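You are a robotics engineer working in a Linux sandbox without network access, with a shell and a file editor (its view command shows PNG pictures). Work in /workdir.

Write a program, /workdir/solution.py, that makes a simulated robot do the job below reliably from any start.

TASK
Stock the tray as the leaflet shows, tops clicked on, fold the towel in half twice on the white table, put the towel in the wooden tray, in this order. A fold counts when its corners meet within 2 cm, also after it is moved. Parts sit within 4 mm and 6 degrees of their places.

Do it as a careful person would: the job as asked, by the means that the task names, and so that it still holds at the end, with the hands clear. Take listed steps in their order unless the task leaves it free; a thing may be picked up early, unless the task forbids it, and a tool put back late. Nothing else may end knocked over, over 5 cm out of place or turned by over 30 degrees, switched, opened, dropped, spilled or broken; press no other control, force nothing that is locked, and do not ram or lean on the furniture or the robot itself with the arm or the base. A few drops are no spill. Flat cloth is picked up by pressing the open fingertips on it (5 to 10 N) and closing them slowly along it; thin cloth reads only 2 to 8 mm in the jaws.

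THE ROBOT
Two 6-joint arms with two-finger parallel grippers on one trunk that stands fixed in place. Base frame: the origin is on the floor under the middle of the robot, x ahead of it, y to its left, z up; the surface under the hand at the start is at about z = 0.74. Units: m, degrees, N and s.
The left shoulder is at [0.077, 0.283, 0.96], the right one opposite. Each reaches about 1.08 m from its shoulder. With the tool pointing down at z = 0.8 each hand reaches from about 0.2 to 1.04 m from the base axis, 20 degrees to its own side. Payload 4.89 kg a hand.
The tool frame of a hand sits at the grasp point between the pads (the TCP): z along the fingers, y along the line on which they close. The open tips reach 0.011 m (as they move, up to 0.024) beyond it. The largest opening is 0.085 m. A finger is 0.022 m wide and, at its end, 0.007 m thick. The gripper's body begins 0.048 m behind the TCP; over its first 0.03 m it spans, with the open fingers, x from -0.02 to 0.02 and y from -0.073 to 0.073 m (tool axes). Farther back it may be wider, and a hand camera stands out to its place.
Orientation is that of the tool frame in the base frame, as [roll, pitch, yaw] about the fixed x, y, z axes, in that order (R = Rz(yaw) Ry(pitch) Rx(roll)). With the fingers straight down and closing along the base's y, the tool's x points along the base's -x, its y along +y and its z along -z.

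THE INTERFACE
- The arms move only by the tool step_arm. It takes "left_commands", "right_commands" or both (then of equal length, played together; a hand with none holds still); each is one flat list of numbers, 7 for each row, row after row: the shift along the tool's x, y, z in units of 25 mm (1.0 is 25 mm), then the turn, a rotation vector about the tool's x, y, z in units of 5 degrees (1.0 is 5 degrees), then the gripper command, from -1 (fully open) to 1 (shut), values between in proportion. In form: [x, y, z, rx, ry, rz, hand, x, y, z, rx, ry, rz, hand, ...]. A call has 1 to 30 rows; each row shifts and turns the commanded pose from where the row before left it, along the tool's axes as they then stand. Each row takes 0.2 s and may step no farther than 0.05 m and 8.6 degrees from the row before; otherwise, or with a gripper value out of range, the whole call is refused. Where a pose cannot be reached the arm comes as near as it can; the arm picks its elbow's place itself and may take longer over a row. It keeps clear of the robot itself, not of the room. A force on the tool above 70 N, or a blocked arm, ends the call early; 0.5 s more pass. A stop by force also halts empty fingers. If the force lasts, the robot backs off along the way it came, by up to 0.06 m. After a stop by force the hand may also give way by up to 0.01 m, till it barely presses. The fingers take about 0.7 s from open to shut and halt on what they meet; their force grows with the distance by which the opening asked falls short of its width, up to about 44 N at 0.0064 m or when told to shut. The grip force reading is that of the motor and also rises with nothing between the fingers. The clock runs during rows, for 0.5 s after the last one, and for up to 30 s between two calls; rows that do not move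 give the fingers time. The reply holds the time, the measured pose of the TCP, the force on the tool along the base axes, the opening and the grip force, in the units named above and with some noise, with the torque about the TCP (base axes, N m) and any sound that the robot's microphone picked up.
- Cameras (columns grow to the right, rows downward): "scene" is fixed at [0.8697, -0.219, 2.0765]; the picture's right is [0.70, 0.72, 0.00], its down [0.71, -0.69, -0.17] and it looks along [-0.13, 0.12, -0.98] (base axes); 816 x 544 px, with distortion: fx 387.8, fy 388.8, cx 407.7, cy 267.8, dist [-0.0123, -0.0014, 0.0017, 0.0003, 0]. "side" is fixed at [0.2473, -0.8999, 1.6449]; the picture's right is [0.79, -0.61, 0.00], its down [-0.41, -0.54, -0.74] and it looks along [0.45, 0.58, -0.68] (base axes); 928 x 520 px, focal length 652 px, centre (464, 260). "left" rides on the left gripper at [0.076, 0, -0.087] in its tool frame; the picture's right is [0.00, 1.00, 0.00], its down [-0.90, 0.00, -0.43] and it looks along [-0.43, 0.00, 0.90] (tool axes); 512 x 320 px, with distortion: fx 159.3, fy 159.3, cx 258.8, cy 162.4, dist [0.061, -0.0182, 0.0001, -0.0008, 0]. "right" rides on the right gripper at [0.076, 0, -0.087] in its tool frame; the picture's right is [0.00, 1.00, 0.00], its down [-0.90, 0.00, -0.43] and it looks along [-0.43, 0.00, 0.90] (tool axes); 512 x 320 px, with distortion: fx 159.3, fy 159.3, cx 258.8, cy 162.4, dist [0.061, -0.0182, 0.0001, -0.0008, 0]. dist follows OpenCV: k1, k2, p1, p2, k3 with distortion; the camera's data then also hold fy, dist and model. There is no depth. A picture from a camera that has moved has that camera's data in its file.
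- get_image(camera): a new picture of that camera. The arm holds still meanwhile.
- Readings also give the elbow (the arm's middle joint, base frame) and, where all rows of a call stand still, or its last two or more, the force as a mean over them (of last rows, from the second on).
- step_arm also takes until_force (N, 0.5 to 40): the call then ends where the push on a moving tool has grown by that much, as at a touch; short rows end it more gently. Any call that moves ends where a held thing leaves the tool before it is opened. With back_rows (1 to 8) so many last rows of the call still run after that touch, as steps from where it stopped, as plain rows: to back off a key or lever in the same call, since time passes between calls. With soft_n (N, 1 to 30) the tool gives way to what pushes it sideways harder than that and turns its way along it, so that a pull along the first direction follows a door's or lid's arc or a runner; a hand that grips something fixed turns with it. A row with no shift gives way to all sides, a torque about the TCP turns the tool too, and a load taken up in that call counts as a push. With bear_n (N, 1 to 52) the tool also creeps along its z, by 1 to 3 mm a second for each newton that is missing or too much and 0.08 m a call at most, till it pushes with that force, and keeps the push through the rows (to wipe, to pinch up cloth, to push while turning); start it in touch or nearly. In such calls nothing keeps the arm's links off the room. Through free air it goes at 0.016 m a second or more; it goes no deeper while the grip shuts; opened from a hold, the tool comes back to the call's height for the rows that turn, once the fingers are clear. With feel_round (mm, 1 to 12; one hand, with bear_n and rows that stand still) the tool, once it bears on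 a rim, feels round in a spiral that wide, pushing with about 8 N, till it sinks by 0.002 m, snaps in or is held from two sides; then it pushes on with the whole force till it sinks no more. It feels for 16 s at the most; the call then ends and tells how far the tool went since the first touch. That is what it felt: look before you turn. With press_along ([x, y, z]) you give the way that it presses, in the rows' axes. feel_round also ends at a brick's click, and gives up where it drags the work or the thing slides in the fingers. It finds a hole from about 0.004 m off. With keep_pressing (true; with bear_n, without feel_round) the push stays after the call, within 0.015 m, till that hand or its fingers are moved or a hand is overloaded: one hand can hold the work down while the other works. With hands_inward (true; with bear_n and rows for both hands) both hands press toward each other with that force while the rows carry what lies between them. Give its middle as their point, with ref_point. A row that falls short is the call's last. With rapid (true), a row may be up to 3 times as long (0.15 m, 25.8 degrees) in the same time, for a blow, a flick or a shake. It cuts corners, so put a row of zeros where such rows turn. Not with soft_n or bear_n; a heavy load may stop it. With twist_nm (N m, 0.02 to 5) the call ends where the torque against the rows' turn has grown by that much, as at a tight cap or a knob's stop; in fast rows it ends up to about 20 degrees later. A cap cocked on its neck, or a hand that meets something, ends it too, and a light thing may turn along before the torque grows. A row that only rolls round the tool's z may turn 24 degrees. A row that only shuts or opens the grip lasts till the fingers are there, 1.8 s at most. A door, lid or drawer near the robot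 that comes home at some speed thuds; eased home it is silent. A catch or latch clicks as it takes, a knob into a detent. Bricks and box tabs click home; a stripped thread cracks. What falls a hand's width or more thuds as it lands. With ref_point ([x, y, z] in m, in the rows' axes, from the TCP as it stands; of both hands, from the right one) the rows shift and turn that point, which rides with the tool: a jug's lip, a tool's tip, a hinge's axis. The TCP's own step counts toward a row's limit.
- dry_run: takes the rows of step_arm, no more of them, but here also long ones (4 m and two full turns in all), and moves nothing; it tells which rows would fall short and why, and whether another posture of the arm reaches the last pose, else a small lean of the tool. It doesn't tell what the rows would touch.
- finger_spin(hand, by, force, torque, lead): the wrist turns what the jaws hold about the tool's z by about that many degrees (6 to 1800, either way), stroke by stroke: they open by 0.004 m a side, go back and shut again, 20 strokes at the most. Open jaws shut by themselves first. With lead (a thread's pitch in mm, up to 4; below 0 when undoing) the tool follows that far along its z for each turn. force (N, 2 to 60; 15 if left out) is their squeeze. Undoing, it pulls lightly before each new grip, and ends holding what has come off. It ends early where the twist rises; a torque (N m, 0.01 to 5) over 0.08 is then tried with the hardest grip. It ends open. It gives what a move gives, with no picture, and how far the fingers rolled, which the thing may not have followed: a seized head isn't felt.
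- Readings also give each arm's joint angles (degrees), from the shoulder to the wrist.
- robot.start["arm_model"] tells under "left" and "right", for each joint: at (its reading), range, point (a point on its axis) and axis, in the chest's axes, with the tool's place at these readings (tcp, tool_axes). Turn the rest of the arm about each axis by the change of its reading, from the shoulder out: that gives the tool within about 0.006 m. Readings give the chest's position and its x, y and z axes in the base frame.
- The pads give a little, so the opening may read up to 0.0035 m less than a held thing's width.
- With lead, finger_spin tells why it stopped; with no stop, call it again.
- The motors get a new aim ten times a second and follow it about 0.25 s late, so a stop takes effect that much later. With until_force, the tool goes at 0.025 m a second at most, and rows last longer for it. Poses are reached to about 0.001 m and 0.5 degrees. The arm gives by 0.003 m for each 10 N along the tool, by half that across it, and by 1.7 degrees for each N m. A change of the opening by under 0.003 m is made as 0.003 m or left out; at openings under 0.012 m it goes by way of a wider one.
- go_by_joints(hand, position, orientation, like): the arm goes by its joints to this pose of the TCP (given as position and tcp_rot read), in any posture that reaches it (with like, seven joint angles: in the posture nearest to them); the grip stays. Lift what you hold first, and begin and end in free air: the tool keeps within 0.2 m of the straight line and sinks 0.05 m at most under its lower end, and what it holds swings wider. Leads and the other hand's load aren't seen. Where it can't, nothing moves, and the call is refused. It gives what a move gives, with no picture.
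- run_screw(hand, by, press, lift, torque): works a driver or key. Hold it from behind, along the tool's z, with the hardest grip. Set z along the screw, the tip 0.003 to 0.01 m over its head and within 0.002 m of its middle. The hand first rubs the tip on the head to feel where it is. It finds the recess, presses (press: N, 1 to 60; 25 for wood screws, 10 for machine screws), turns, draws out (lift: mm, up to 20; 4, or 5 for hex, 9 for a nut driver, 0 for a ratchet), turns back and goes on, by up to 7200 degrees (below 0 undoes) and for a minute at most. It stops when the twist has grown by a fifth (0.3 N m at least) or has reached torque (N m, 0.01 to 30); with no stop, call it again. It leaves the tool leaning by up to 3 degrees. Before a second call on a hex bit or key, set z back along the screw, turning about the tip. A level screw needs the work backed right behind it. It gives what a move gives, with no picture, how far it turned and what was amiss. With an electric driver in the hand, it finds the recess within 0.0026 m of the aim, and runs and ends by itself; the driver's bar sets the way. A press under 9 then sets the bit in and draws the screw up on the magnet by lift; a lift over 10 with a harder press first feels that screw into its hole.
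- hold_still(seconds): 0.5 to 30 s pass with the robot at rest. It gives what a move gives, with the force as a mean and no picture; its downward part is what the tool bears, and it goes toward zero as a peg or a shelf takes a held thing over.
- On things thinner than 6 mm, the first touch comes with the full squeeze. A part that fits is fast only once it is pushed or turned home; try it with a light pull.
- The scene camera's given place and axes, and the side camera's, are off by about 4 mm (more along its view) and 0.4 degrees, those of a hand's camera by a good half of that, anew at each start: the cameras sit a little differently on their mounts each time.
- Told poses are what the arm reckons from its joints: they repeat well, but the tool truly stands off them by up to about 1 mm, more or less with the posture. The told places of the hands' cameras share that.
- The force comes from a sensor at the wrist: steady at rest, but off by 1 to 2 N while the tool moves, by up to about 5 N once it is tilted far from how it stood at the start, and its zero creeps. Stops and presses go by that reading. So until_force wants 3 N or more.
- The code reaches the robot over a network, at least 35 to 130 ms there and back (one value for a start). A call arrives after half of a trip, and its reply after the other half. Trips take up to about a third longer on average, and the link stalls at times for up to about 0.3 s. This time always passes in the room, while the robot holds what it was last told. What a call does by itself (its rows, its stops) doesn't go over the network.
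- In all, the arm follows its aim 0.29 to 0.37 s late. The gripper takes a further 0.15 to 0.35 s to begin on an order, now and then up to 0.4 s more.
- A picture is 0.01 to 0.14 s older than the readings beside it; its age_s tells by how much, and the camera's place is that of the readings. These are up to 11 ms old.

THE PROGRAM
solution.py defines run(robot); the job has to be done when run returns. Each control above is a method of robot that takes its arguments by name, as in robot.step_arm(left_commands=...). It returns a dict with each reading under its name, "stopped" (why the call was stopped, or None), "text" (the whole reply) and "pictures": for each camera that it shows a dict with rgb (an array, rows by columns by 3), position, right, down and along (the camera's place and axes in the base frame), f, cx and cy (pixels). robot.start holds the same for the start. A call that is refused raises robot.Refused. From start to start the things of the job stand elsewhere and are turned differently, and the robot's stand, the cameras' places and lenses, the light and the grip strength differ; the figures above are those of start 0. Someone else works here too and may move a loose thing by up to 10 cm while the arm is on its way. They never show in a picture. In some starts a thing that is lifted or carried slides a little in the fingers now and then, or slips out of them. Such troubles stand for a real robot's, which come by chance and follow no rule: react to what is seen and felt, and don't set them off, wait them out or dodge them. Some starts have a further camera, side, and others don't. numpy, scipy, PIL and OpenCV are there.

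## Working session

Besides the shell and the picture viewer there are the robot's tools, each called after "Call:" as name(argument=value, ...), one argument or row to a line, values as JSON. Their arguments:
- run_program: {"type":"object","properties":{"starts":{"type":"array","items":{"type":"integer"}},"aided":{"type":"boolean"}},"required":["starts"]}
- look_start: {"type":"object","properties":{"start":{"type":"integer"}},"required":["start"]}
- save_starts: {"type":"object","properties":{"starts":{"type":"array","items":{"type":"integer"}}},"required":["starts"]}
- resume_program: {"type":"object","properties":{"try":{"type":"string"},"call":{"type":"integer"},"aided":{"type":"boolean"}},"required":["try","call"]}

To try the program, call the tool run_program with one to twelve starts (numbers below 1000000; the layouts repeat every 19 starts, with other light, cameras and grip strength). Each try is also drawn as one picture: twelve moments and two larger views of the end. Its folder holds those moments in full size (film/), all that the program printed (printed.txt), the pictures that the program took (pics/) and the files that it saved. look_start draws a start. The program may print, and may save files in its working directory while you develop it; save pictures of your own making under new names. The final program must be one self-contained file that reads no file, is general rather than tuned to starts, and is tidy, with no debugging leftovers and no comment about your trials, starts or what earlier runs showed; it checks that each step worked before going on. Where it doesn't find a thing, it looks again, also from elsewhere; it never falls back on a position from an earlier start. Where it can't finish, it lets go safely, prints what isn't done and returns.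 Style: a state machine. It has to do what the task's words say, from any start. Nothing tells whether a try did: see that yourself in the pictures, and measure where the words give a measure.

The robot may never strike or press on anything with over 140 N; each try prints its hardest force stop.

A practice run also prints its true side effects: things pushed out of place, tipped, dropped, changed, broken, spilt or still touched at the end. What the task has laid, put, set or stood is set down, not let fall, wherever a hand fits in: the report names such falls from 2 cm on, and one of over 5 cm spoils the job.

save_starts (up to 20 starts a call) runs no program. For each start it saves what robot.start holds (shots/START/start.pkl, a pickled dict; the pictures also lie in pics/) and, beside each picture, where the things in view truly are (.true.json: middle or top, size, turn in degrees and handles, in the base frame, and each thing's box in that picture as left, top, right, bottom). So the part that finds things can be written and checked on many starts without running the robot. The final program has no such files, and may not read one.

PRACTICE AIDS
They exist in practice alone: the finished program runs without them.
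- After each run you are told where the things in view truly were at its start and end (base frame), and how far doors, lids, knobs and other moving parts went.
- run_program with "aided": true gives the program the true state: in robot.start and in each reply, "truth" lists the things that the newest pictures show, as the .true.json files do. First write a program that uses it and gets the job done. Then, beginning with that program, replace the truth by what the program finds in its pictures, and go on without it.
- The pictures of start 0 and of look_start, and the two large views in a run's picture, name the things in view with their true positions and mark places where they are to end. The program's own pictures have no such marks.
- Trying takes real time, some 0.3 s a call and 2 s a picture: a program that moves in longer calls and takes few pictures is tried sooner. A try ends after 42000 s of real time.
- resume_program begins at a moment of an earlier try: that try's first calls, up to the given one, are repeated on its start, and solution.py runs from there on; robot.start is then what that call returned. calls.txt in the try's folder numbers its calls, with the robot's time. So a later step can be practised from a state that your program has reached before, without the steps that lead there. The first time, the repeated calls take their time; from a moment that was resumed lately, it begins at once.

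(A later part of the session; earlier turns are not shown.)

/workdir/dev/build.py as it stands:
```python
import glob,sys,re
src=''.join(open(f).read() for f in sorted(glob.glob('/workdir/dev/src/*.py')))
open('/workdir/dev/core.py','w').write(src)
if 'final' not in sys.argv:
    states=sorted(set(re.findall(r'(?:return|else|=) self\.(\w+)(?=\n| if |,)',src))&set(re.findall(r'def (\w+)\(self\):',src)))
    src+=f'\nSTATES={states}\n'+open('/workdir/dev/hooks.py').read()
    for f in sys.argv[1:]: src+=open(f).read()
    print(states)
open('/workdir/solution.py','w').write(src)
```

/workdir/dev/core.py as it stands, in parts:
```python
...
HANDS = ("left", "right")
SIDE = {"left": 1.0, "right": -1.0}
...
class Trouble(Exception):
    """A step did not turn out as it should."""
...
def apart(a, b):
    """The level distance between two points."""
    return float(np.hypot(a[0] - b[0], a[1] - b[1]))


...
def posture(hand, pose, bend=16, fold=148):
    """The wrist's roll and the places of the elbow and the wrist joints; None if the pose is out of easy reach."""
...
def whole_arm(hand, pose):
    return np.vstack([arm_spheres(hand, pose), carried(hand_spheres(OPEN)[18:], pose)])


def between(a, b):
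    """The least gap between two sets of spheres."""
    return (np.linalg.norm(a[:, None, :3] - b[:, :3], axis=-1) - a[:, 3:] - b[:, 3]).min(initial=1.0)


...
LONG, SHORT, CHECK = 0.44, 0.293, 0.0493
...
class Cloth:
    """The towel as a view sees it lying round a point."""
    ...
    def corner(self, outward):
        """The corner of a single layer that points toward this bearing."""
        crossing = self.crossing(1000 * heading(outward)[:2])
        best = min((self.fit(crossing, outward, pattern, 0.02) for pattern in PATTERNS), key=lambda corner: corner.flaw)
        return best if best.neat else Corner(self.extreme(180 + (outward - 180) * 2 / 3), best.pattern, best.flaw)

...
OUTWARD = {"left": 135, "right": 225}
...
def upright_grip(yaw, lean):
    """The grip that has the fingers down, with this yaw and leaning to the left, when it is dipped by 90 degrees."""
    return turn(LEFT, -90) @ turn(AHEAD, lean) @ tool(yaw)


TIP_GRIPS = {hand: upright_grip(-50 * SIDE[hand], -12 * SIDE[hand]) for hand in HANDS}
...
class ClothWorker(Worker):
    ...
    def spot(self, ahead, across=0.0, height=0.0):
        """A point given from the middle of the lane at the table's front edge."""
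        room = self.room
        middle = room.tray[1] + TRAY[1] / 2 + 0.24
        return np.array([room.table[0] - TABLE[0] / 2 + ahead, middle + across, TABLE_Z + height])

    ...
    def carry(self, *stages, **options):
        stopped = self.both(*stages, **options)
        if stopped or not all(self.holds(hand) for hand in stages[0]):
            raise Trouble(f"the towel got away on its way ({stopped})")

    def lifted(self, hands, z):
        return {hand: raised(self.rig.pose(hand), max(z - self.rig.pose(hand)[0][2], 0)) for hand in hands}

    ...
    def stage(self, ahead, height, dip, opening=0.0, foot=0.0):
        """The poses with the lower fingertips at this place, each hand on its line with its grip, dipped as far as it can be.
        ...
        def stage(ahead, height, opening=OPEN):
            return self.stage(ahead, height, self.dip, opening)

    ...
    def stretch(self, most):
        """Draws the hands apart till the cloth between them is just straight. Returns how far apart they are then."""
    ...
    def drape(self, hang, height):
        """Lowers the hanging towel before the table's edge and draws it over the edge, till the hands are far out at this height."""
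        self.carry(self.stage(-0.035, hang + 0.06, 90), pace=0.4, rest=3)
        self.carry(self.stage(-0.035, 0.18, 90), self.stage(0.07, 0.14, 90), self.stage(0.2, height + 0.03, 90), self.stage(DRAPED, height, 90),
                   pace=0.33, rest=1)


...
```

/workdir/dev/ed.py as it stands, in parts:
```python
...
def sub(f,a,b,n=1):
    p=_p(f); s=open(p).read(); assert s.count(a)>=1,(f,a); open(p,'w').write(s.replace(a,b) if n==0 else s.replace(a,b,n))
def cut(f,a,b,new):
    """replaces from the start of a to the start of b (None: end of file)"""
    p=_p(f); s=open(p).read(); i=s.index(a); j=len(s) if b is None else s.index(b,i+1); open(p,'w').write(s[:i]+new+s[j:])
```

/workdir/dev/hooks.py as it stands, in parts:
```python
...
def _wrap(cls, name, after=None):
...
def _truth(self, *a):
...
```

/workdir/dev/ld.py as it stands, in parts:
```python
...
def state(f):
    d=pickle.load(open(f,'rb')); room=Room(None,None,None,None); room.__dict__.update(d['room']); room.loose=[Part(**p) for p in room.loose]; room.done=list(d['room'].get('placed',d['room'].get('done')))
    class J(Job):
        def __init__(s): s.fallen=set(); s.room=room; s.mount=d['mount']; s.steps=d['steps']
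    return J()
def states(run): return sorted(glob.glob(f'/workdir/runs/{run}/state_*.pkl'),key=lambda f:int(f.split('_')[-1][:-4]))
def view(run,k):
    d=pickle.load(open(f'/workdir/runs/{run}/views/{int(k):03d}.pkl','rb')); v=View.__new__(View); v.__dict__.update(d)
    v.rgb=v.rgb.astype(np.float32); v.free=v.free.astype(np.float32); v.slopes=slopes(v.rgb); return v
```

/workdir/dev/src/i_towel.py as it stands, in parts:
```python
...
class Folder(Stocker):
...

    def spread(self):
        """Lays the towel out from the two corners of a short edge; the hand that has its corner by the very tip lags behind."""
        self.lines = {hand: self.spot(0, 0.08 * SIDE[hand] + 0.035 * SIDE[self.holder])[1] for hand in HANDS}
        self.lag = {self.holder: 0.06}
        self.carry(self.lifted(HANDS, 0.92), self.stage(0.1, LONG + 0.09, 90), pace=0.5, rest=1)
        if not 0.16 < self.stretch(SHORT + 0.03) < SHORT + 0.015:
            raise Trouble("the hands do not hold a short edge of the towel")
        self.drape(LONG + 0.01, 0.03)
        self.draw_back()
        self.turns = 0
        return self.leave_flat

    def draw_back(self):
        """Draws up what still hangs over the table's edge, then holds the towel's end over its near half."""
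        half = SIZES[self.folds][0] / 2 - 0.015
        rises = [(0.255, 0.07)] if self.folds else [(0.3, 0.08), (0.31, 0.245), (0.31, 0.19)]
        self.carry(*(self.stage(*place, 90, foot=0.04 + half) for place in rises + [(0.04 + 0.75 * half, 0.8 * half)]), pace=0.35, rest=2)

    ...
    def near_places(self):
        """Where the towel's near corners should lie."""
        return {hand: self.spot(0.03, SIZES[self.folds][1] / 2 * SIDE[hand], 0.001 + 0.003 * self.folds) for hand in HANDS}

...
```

```bash
cd /workdir && for r in 25 29 37 31 22; do echo == $r; grep "lowest_end\|stretch\|STATE lay_diag\|STATE gather\|L:c.*R:c" runs/023_start$r/log.txt | sed 's/TRUE [^ ]* //' | cut -c1-130 | head -22; done
```

```text
== 25
[1197|523|c253] STATE gather []
[1374|553|c272]   lowest_end ([748, 91, 1222], 344, 'c0 err [-13, -25, 15]') [106, 73, 87]
[1540|575|c276]   L:c3[108, -22, 6] R:c0[32, 4, -3]
[1675|590|c287]   lowest_end ([830, 130, 1165], 359, 'c2 err [10, 24, 13]') [102, 113, 128]
[1812|608|c291]   L:c2[31, 0, -20] R:c0[32, 4, -2]
[1941|623|c302]   lowest_end ([767, 106, 1319], 250, 'c1 err [21, -23, 13]') [49, 25, 68]
[2093|645|c306]   L:c2[31, -1, -21] R:c1[30, -4, -25]
[2198|660|c317]   lowest_end ([751, 189, 1112], 413, 'c3 err [-4, 2, 12]') [15, 88, 76]
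[2316|678|c321]   L:c3[22, 0, -28] R:c1[30, -4, -24]
[2316|678|c321] STATE lay_diagonal []
[2410|688|c324]   stretch 478
[2488|698|c327]   L:c3[18, -1, -33] R:c1[30, -3, -25]
[2662|725|c342]   L:c3[18, 0, -32] R:c2[6, 22, -2]
[2733|735|c345]   stretch 244
[2879|754|c350]   L:c3[12, 0, -39] R:c2[-8, 16, 1]
[3027|785|c371]   L:c0[13, 0, -17] R:c1[12, 0, -23]
[3089|792|c374]   stretch 257
[3181|804|c378]   L:c0[13, -1, -18] R:c1[12, 0, -23]
[3489|859|c412]   L:c2[10, -1, -22] R:c2[-190, 1, 32]
[3545|865|c415]   stretch 182
[3621|875|c419]   L:c2[10, -1, -23] R:c2[-193, -1, 31]
[3827|912|c448]   L:c2[8, 0, -21] R:c3[-188, 0, 29]
== 29
[1115|490|c238] STATE gather []
[1331|526|c257]   lowest_end ([782, 74, 1328], 238, 'c1 err [13, 46, -7]') [86, 71, 15]
[1474|542|c261]   L:c2[-24, 77, 59] R:c0[47, -2, 17]
[1602|557|c272]   lowest_end ([709, 140, 1161], 360, 'c2 err [27, 32, 3]') [88, 76, 109]
[1746|578|c276]   L:c2[16, 0, -31] R:c0[50, -3, 13]
[1852|593|c287]   lowest_end ([830, 83, 1166], 405, 'c0 err [2, -2, 22]') [68, 50, 20]
[1989|614|c291]   L:c2[16, 0, -31] R:c0[21, 3, -66]
[2100|629|c302]   lowest_end ([818, 125, 1126], 395, 'c2 err [15, -3, 15]') [53, 65, 64]
[2204|648|c306]   L:c2[27, 0, -1] R:c0[15, 2, -71]
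[2304|663|c317]   lowest_end ([817, 36, 1162], 407, 'c0 err [0, 1, 7]') [26, 29, 29]
[2483|686|c321]   L:c2[27, 0, -1] R:c0[20, 0, -2]
[2685|711|c331] STATE gather []
[2939|740|c349]   lowest_end ([824, 44, 1341], 225, 'c2 err [-33, 8, 15]') [52, 70, 84]
[3160|758|c353]   L:c1[3, 2, -6] R:c2[32, 4, 13]
[3292|773|c364]   lowest_end ([814, 141, 1136], 385, 'c0 err [10, -2, 12]') [53, 50, 30]
[3421|789|c368]   L:c0[22, 1, -28] R:c2[31, 0, 15]
[3531|803|c379]   lowest_end ([828, 54, 1122], 449, 'c2 err [-2, 4, 12]') [39, 30, 27]
[3640|820|c383]   L:c0[22, 0, -28] R:c2[27, 0, -18]
[3640|820|c383] STATE lay_diagonal []
[3713|831|c386]   stretch 507
[3777|840|c389]   L:c0[21, 0, -29] R:c2[25, 0, -24]
[3872|856|c399]   L:c0[22, 1, -28] R:c1[0, 21, -1]
== 37
[1226|540|c261] STATE gather []
[1493|579|c281]   lowest_end ([773, 42, 1290], 278, 'c0 err [4, 2, 11]') [16, 47, 63]
[1614|592|c285]   L:c3[53, -54, -6] R:c1[0, -1, -6]
[1738|607|c296]   lowest_end ([772, 30, 1123], 396, 'c2 err [32, 28, 3]') [63, 73, 72]
[1917|630|c300]   L:c2[21, -4, -50] R:c1[0, 0, -6]
[2034|644|c311]   lowest_end ([730, 32, 1174], 397, 'c0 err [2, -3, 5]') [27, 25, 52]
[2170|666|c315]   L:c2[22, -2, -49] R:c0[20, 1, -34]
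[2247|680|c326]   lowest_end ([811, 24, 1108], 411, 'c2 err [2, 2, 13]') [62, 63, 57]
[2283|688|c330]   L:c2[30, -14, 3] R:c0[20, 0, -35]
[2283|688|c330] STATE lay_diagonal []
[2356|698|c333]   stretch 503
[2432|708|c336]   L:c2[35, 0, 12] R:c0[20, 0, -35]
[2539|724|c346]   L:c1[-6, -17, -1] R:c0[20, 1, -35]
[2614|733|c349]   stretch 202
[2778|752|c354]   L:c1[-6, -15, 9] R:c0[20, 0, -35]
[2974|791|c382]   L:c2[12, 0, -22] R:c3[12, 0, -15]
[3034|799|c385]   stretch 259
[3124|810|c389]   L:c2[13, -1, -23] R:c3[12, 0, -15]
[3421|865|c423]   L:c3[11, 0, -15] R:c3[-193, -2, 38]
[3467|871|c426]   stretch 186
[3551|880|c430]   L:c3[11, 0, -15] R:c3[-197, -2, 39]
[3757|918|c459]   L:c3[9, 1, -20] R:c3[-192, -1, 32]
== 31
[1362|603|c286] STATE gather []
[1560|633|c304]   lowest_end ([801, -19, 1352], 216, 'c1 err [-1, 21, 28]') [76, 47, 54]
[1810|659|c308]   L:c3[101, -20, 63] R:c0[2, 13, 19]
[1938|674|c319]   lowest_end ([749, 58, 1138], 380, 'c3 err [12, 1, 14]') [71, 75, 55]
[1995|682|c323]   L:c2[-3, -1, -39] R:c0[13, 6, 12]
[2101|697|c334]   lowest_end ([719, 4, 1184], 388, 'c1 err [51, -24, -6]') [53, 69, 84]
[2265|724|c338]   L:c2[-4, -1, -39] R:c1[12, 3, -66]
[2389|739|c349]   lowest_end ([744, 28, 1078], 441, 'c3 err [0, 2, 8]') [36, 58, 70]
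[2525|757|c353]   L:c3[24, 0, -16] R:c1[10, 2, -67]
[2525|757|c353] STATE lay_diagonal []
[2626|768|c356]   stretch 482
[2707|777|c359]   L:c3[22, 0, -16] R:c1[0, -1, -65]
[2828|793|c369]   L:c0[-2, -14, 0] R:c1[0, 0, -65]
[2892|801|c372]   stretch 173
[3058|821|c377]   L:c0[-1, -22, 15] R:c1[2, 1, -65]
[3360|869|c413] STATE gather []
[3620|904|c432]   lowest_end ([710, -24, 1394], 173, 'c1 err [-35, 12, -43]') [76, 26, 25]
[3792|926|c446]   lowest_end ([766, 8, 1415], 156, 'c3 err [7, -6, 12]') [40, 45, 44]
[3996|948|c450]   L:c0[-58, 13, -3] R:c3[28, 0, -31]
[4135|963|c461]   lowest_end ([780, 97, 1210], 308, 'c0 err [8, 4, 7]') [54, 52, 42]
[4186|970|c465]   L:c0[31, 0, -19] R:c3[15, -1, -36]
[4281|986|c476]   lowest_end ([791, 53, 1144], 427, 'c2 err [-6, -6, 16]') [52, 58, 57]
== 22
[1325|570|c263] STATE gather []
[1540|603|c282]   lowest_end ([824, 4, 1378], 190, 'c1 err [23, 35, 16]') [61, 59, 54]
[1710|620|c286]   L:c3[96, -47, 56] R:c0[20, 3, -22]
[1853|636|c297]   lowest_end ([760, 32, 1156], 362, 'c3 err [42, 24, 2]') [81, 97, 122]
[2039|658|c301]   L:c3[20, 3, -63] R:c0[17, 3, -27]
[2139|674|c312]   lowest_end ([758, 96, 1149], 421, 'c1 err [-20, 26, 18]') [42, 48, 50]
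[2243|692|c316]   L:c3[18, 3, -62] R:c1[31, -9, 21]
[2243|692|c316] STATE lay_diagonal []
[2321|703|c319]   stretch 472
[2388|713|c322]   L:c3[10, 3, -60] R:c1[33, -11, 21]
[2502|730|c332]   L:c3[11, 3, -59] R:c2[1, 12, -1]
[2574|739|c335]   stretch 187
[2725|759|c340]   L:c3[13, 2, -53] R:c2[-11, 17, 6]
[3040|809|c376] STATE gather []
[3276|839|c394]   lowest_end ([815, 46, 1270], 294, 'c1 err [-1, -6, 24]') [50, 68, 77]
[3418|853|c398]   L:c3[-41, 26, 35] R:c1[39, 11, -6]
[3563|868|c409]   lowest_end ([803, 83, 1107], 411, 'c3 err [5, 1, 6]') [63, 57, 30]
[3611|876|c413]   L:c3[20, 0, -36] R:c1[39, 10, -11]
[3611|876|c413] STATE lay_diagonal []
[3699|886|c416]   stretch 482
[3775|896|c419]   L:c3[20, 0, -35] R:c1[34, 17, -10]
[3998|925|c434]   L:c0[1, -17, 0] R:c1[36, 14, -13]
```

```bash
cd /workdir && cp -r dev/src dev/src_old9 && python - <<'E'
import sys; sys.path.insert(0,'dev')
from ed import *
cut('i_towel','    def spread(self):','    def draw_back(self):','''    def spread(self):
        """Lays the towel out from the two corners of a short edge. The hand that has its corner by the very tip lags behind,
        and is turned another way if the side under it comes to lie tucked in."""
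        side, self.lag, self.turns = SIDE[self.holder], {self.holder: 0.06}, 0
        for yaw, tucked in ((-50, 0.015), (70, 0.015), (-130, 0.04), (10, 0.04)):
            self.grips = {**TIP_GRIPS, self.holder: upright_grip(yaw * side, -12 * side)}
            self.lines = {hand: self.spot(0, 0.08 * SIDE[hand] + 0.035 * side)[1] for hand in HANDS}
            self.carry(self.lifted(HANDS, 0.92), self.stage(0.1, LONG + 0.09, 90), pace=0.5, rest=1)
            if not 0.16 < self.stretch(SHORT + 0.03) < SHORT + 0.015:
                raise Trouble("the hands do not hold a short edge of the towel")
            self.drape(LONG + 0.01, 0.03)
            self.draw_back()
            if apart(*(Cloth(self.view(hand), p).corner(OUTWARD[hand]).point for hand, p in self.near_places().items())) > SHORT - tucked:
                return self.leave_flat
        raise Trouble("the towel's side stays tucked in")

''')
E
cat dev/ed.py; sed -n '/def spread/,/def leave_flat/p' dev/src/i_towel.py; cat dev/ld.py
```

```text
def _p(f): return '/workdir/dev/src/'+(f if f.endswith('.py') else f+'.py')
def sub(f,a,b,n=1):
    p=_p(f); s=open(p).read(); assert s.count(a)>=1,(f,a); open(p,'w').write(s.replace(a,b) if n==0 else s.replace(a,b,n))
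def cut(f,a,b,new):
    """replaces from the start of a to the start of b (None: end of file)"""
    p=_p(f); s=open(p).read(); i=s.index(a); j=len(s) if b is None else s.index(b,i+1); open(p,'w').write(s[:i]+new+s[j:])
    def spread(self):
        """Lays the towel out from the two corners of a short edge. The hand that has its corner by the very tip lags behind,
        and is turned another way if the side under it comes to lie tucked in."""
        side, self.lag, self.turns = SIDE[self.holder], {self.holder: 0.06}, 0
        for yaw, tucked in ((-50, 0.015), (70, 0.015), (-130, 0.04), (10, 0.04)):
            self.grips = {**TIP_GRIPS, self.holder: upright_grip(yaw * side, -12 * side)}
            self.lines = {hand: self.spot(0, 0.08 * SIDE[hand] + 0.035 * side)[1] for hand in HANDS}
            self.carry(self.lifted(HANDS, 0.92), self.stage(0.1, LONG + 0.09, 90), pace=0.5, rest=1)
            if not 0.16 < self.stretch(SHORT + 0.03) < SHORT + 0.015:
                raise Trouble("the hands do not hold a short edge of the towel")
            self.drape(LONG + 0.01, 0.03)
            self.draw_back()
            if apart(*(Cloth(self.view(hand), p).corner(OUTWARD[hand]).point for hand, p in self.near_places().items())) > SHORT - tucked:
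                return self.leave_flat
        raise Trouble("the towel's side stays tucked in")

    def draw_back(self):
        """Draws up what still hangs over the table's edge, then holds the towel's end over its near half."""
        half = SIZES[self.folds][0] / 2 - 0.015
        rises = [(0.255, 0.07)] if self.folds else [(0.3, 0.08), (0.31, 0.245), (0.31, 0.19)]
        self.carry(*(self.stage(*place, 90, foot=0.04 + half) for place in rises + [(0.04 + 0.75 * half, 0.8 * half)]), pace=0.35, rest=2)

    def leave_flat(self):
import sys,pickle,glob,time; sys.path.insert(0,'/workdir/dev')
from core import *
import core
def state(f):
    d=pickle.load(open(f,'rb')); room=Room(None,None,None,None); room.__dict__.update(d['room']); room.loose=[Part(**p) for p in room.loose]; room.done=list(d['room'].get('placed',d['room'].get('done')))
    class J(Job):
        def __init__(s): s.fallen=set(); s.room=room; s.mount=d['mount']; s.steps=d['steps']
    return J()
def states(run): return sorted(glob.glob(f'/workdir/runs/{run}/state_*.pkl'),key=lambda f:int(f.split('_')[-1][:-4]))
def view(run,k):
    d=pickle.load(open(f'/workdir/runs/{run}/views/{int(k):03d}.pkl','rb')); v=View.__new__(View); v.__dict__.update(d)
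    v.rgb=v.rgb.astype(np.float32); v.free=v.free.astype(np.float32); v.slopes=slopes(v.rgb); return v
```

```bash
cd /workdir && python - <<'E'
import sys; sys.path.insert(0,'dev')
from ed import *
sub('i_towel','((-50, 0.015), (70, 0.015), (-130, 0.04), (10, 0.04))','((-50, 0.015), (70, 0.015), (10, 0.04), (-110, 0.04))')
E
cat > dev/r.py <<'E'
PATIENCE = 14; _LIMIT[0] = 9000
_wrap(Folder, 'draw_back', lambda s, r: _truth(s))
E
python dev/build.py dev/r.py && cat > dev/t_yaw.py <<'E'
import sys; sys.path.insert(0,'/workdir/dev')
from ld import *
for r in (19,20,22,25,26,27,29,31,35,37):
    J=state(states(f'023_start{r}')[-1]); J.skew=0; out=[]
    for holder in HANDS:
        side=SIDE[holder]; J.lag={holder:.06}
        for yaw in (-50,70,10,-110):
            J.grips={**TIP_GRIPS, holder: upright_grip(yaw*side,-12*side)}
            J.lines={hand: J.spot(0,0.08*SIDE[hand]+0.035*side)[1] for hand in HANDS}
            st=[J.stage(*a,90) for a in ((.1,.53),(-.035,.51),(-.035,.18),(.07,.14),(.285,.03))]+[J.stage(*a,90,foot=.245) for a in ((.31,.245),(.194,.164))]+[J.stage(.27,.012,102)]
            ok=all(posture(h,p) for s in st for h,p in s.items())
            gap=min(between(whole_arm('left',s['left']),whole_arm('right',s['right'])) for s in st)
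            roll=max(abs(posture(h,p)[0]) for s in st for h,p in s.items() if posture(h,p))
            out.append(f'{holder[0]}{yaw}:{int(ok)},{gap*1000:.0f},{roll:.0f}')
    print(r,*out)
E
python dev/t_yaw.py
```

```text
['calibrate', 'check', 'check_fold', 'check_tray', 'choose', 'drag', 'fetch', 'finish', 'fit', 'fold_over', 'gather', 'hand_over', 'hang', 'lay_diagonal', 'lay_out', 'leave_flat', 'make_room', 'overview', 'pick', 'recover', 'regroup', 'spread', 'stocked', 'stow', 'survey', 'swap', 'take_edge', 'take_flap', 'take_tip', 'turn_over', 'turn_round', 'uncover']
19 l-50:1,95,41 l70:1,45,88 l10:1,68,33 l-110:1,91,101 r-50:1,95,38 r70:1,45,93 r10:1,68,36 r-110:1,91,98
20 l-50:1,95,50 l70:1,45,70 l10:1,68,29 l-110:1,91,110 r-50:1,95,45 r70:1,45,97 r10:1,68,45 r-110:1,91,93
22 l-50:1,95,38 l70:1,45,93 l10:1,68,38 l-110:1,91,97 r-50:1,95,43 r70:1,45,83 r10:1,68,33 r-110:1,91,103
25 l-50:1,95,46 l70:1,45,76 l10:1,68,33 l-110:1,91,106 r-50:1,95,42 r70:1,45,92 r10:1,68,42 r-110:1,91,97
26 l-50:1,95,43 l70:1,45,81 l10:1,68,36 l-110:1,91,103 r-50:1,95,40 r70:1,45,85 r10:1,68,39 r-110:1,91,100
27 l-50:1,95,45 l70:1,45,79 l10:1,68,29 l-110:1,91,105 r-50:1,95,40 r70:1,45,100 r10:1,68,40 r-110:1,91,94
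29 l-50:1,95,42 l70:1,45,84 l10:1,68,35 l-110:1,91,102 r-50:1,95,39 r70:1,45,88 r10:1,68,37 r-110:1,91,99
31 l-50:1,95,38 l70:1,45,92 l10:1,68,38 l-110:1,91,98 r-50:1,95,43 r70:1,45,83 r10:1,68,33 r-110:1,91,103
35 l-50:1,95,50 l70:1,45,70 l10:1,68,27 l-110:1,91,110 r-50:1,95,44 r70:1,45,102 r10:1,68,44 r-110:1,91,91
37 l-50:1,95,39 l70:1,45,88 l10:1,68,39 l-110:1,91,99 r-50:1,95,44 r70:1,45,81 r10:1,68,35 r-110:1,91,104
```

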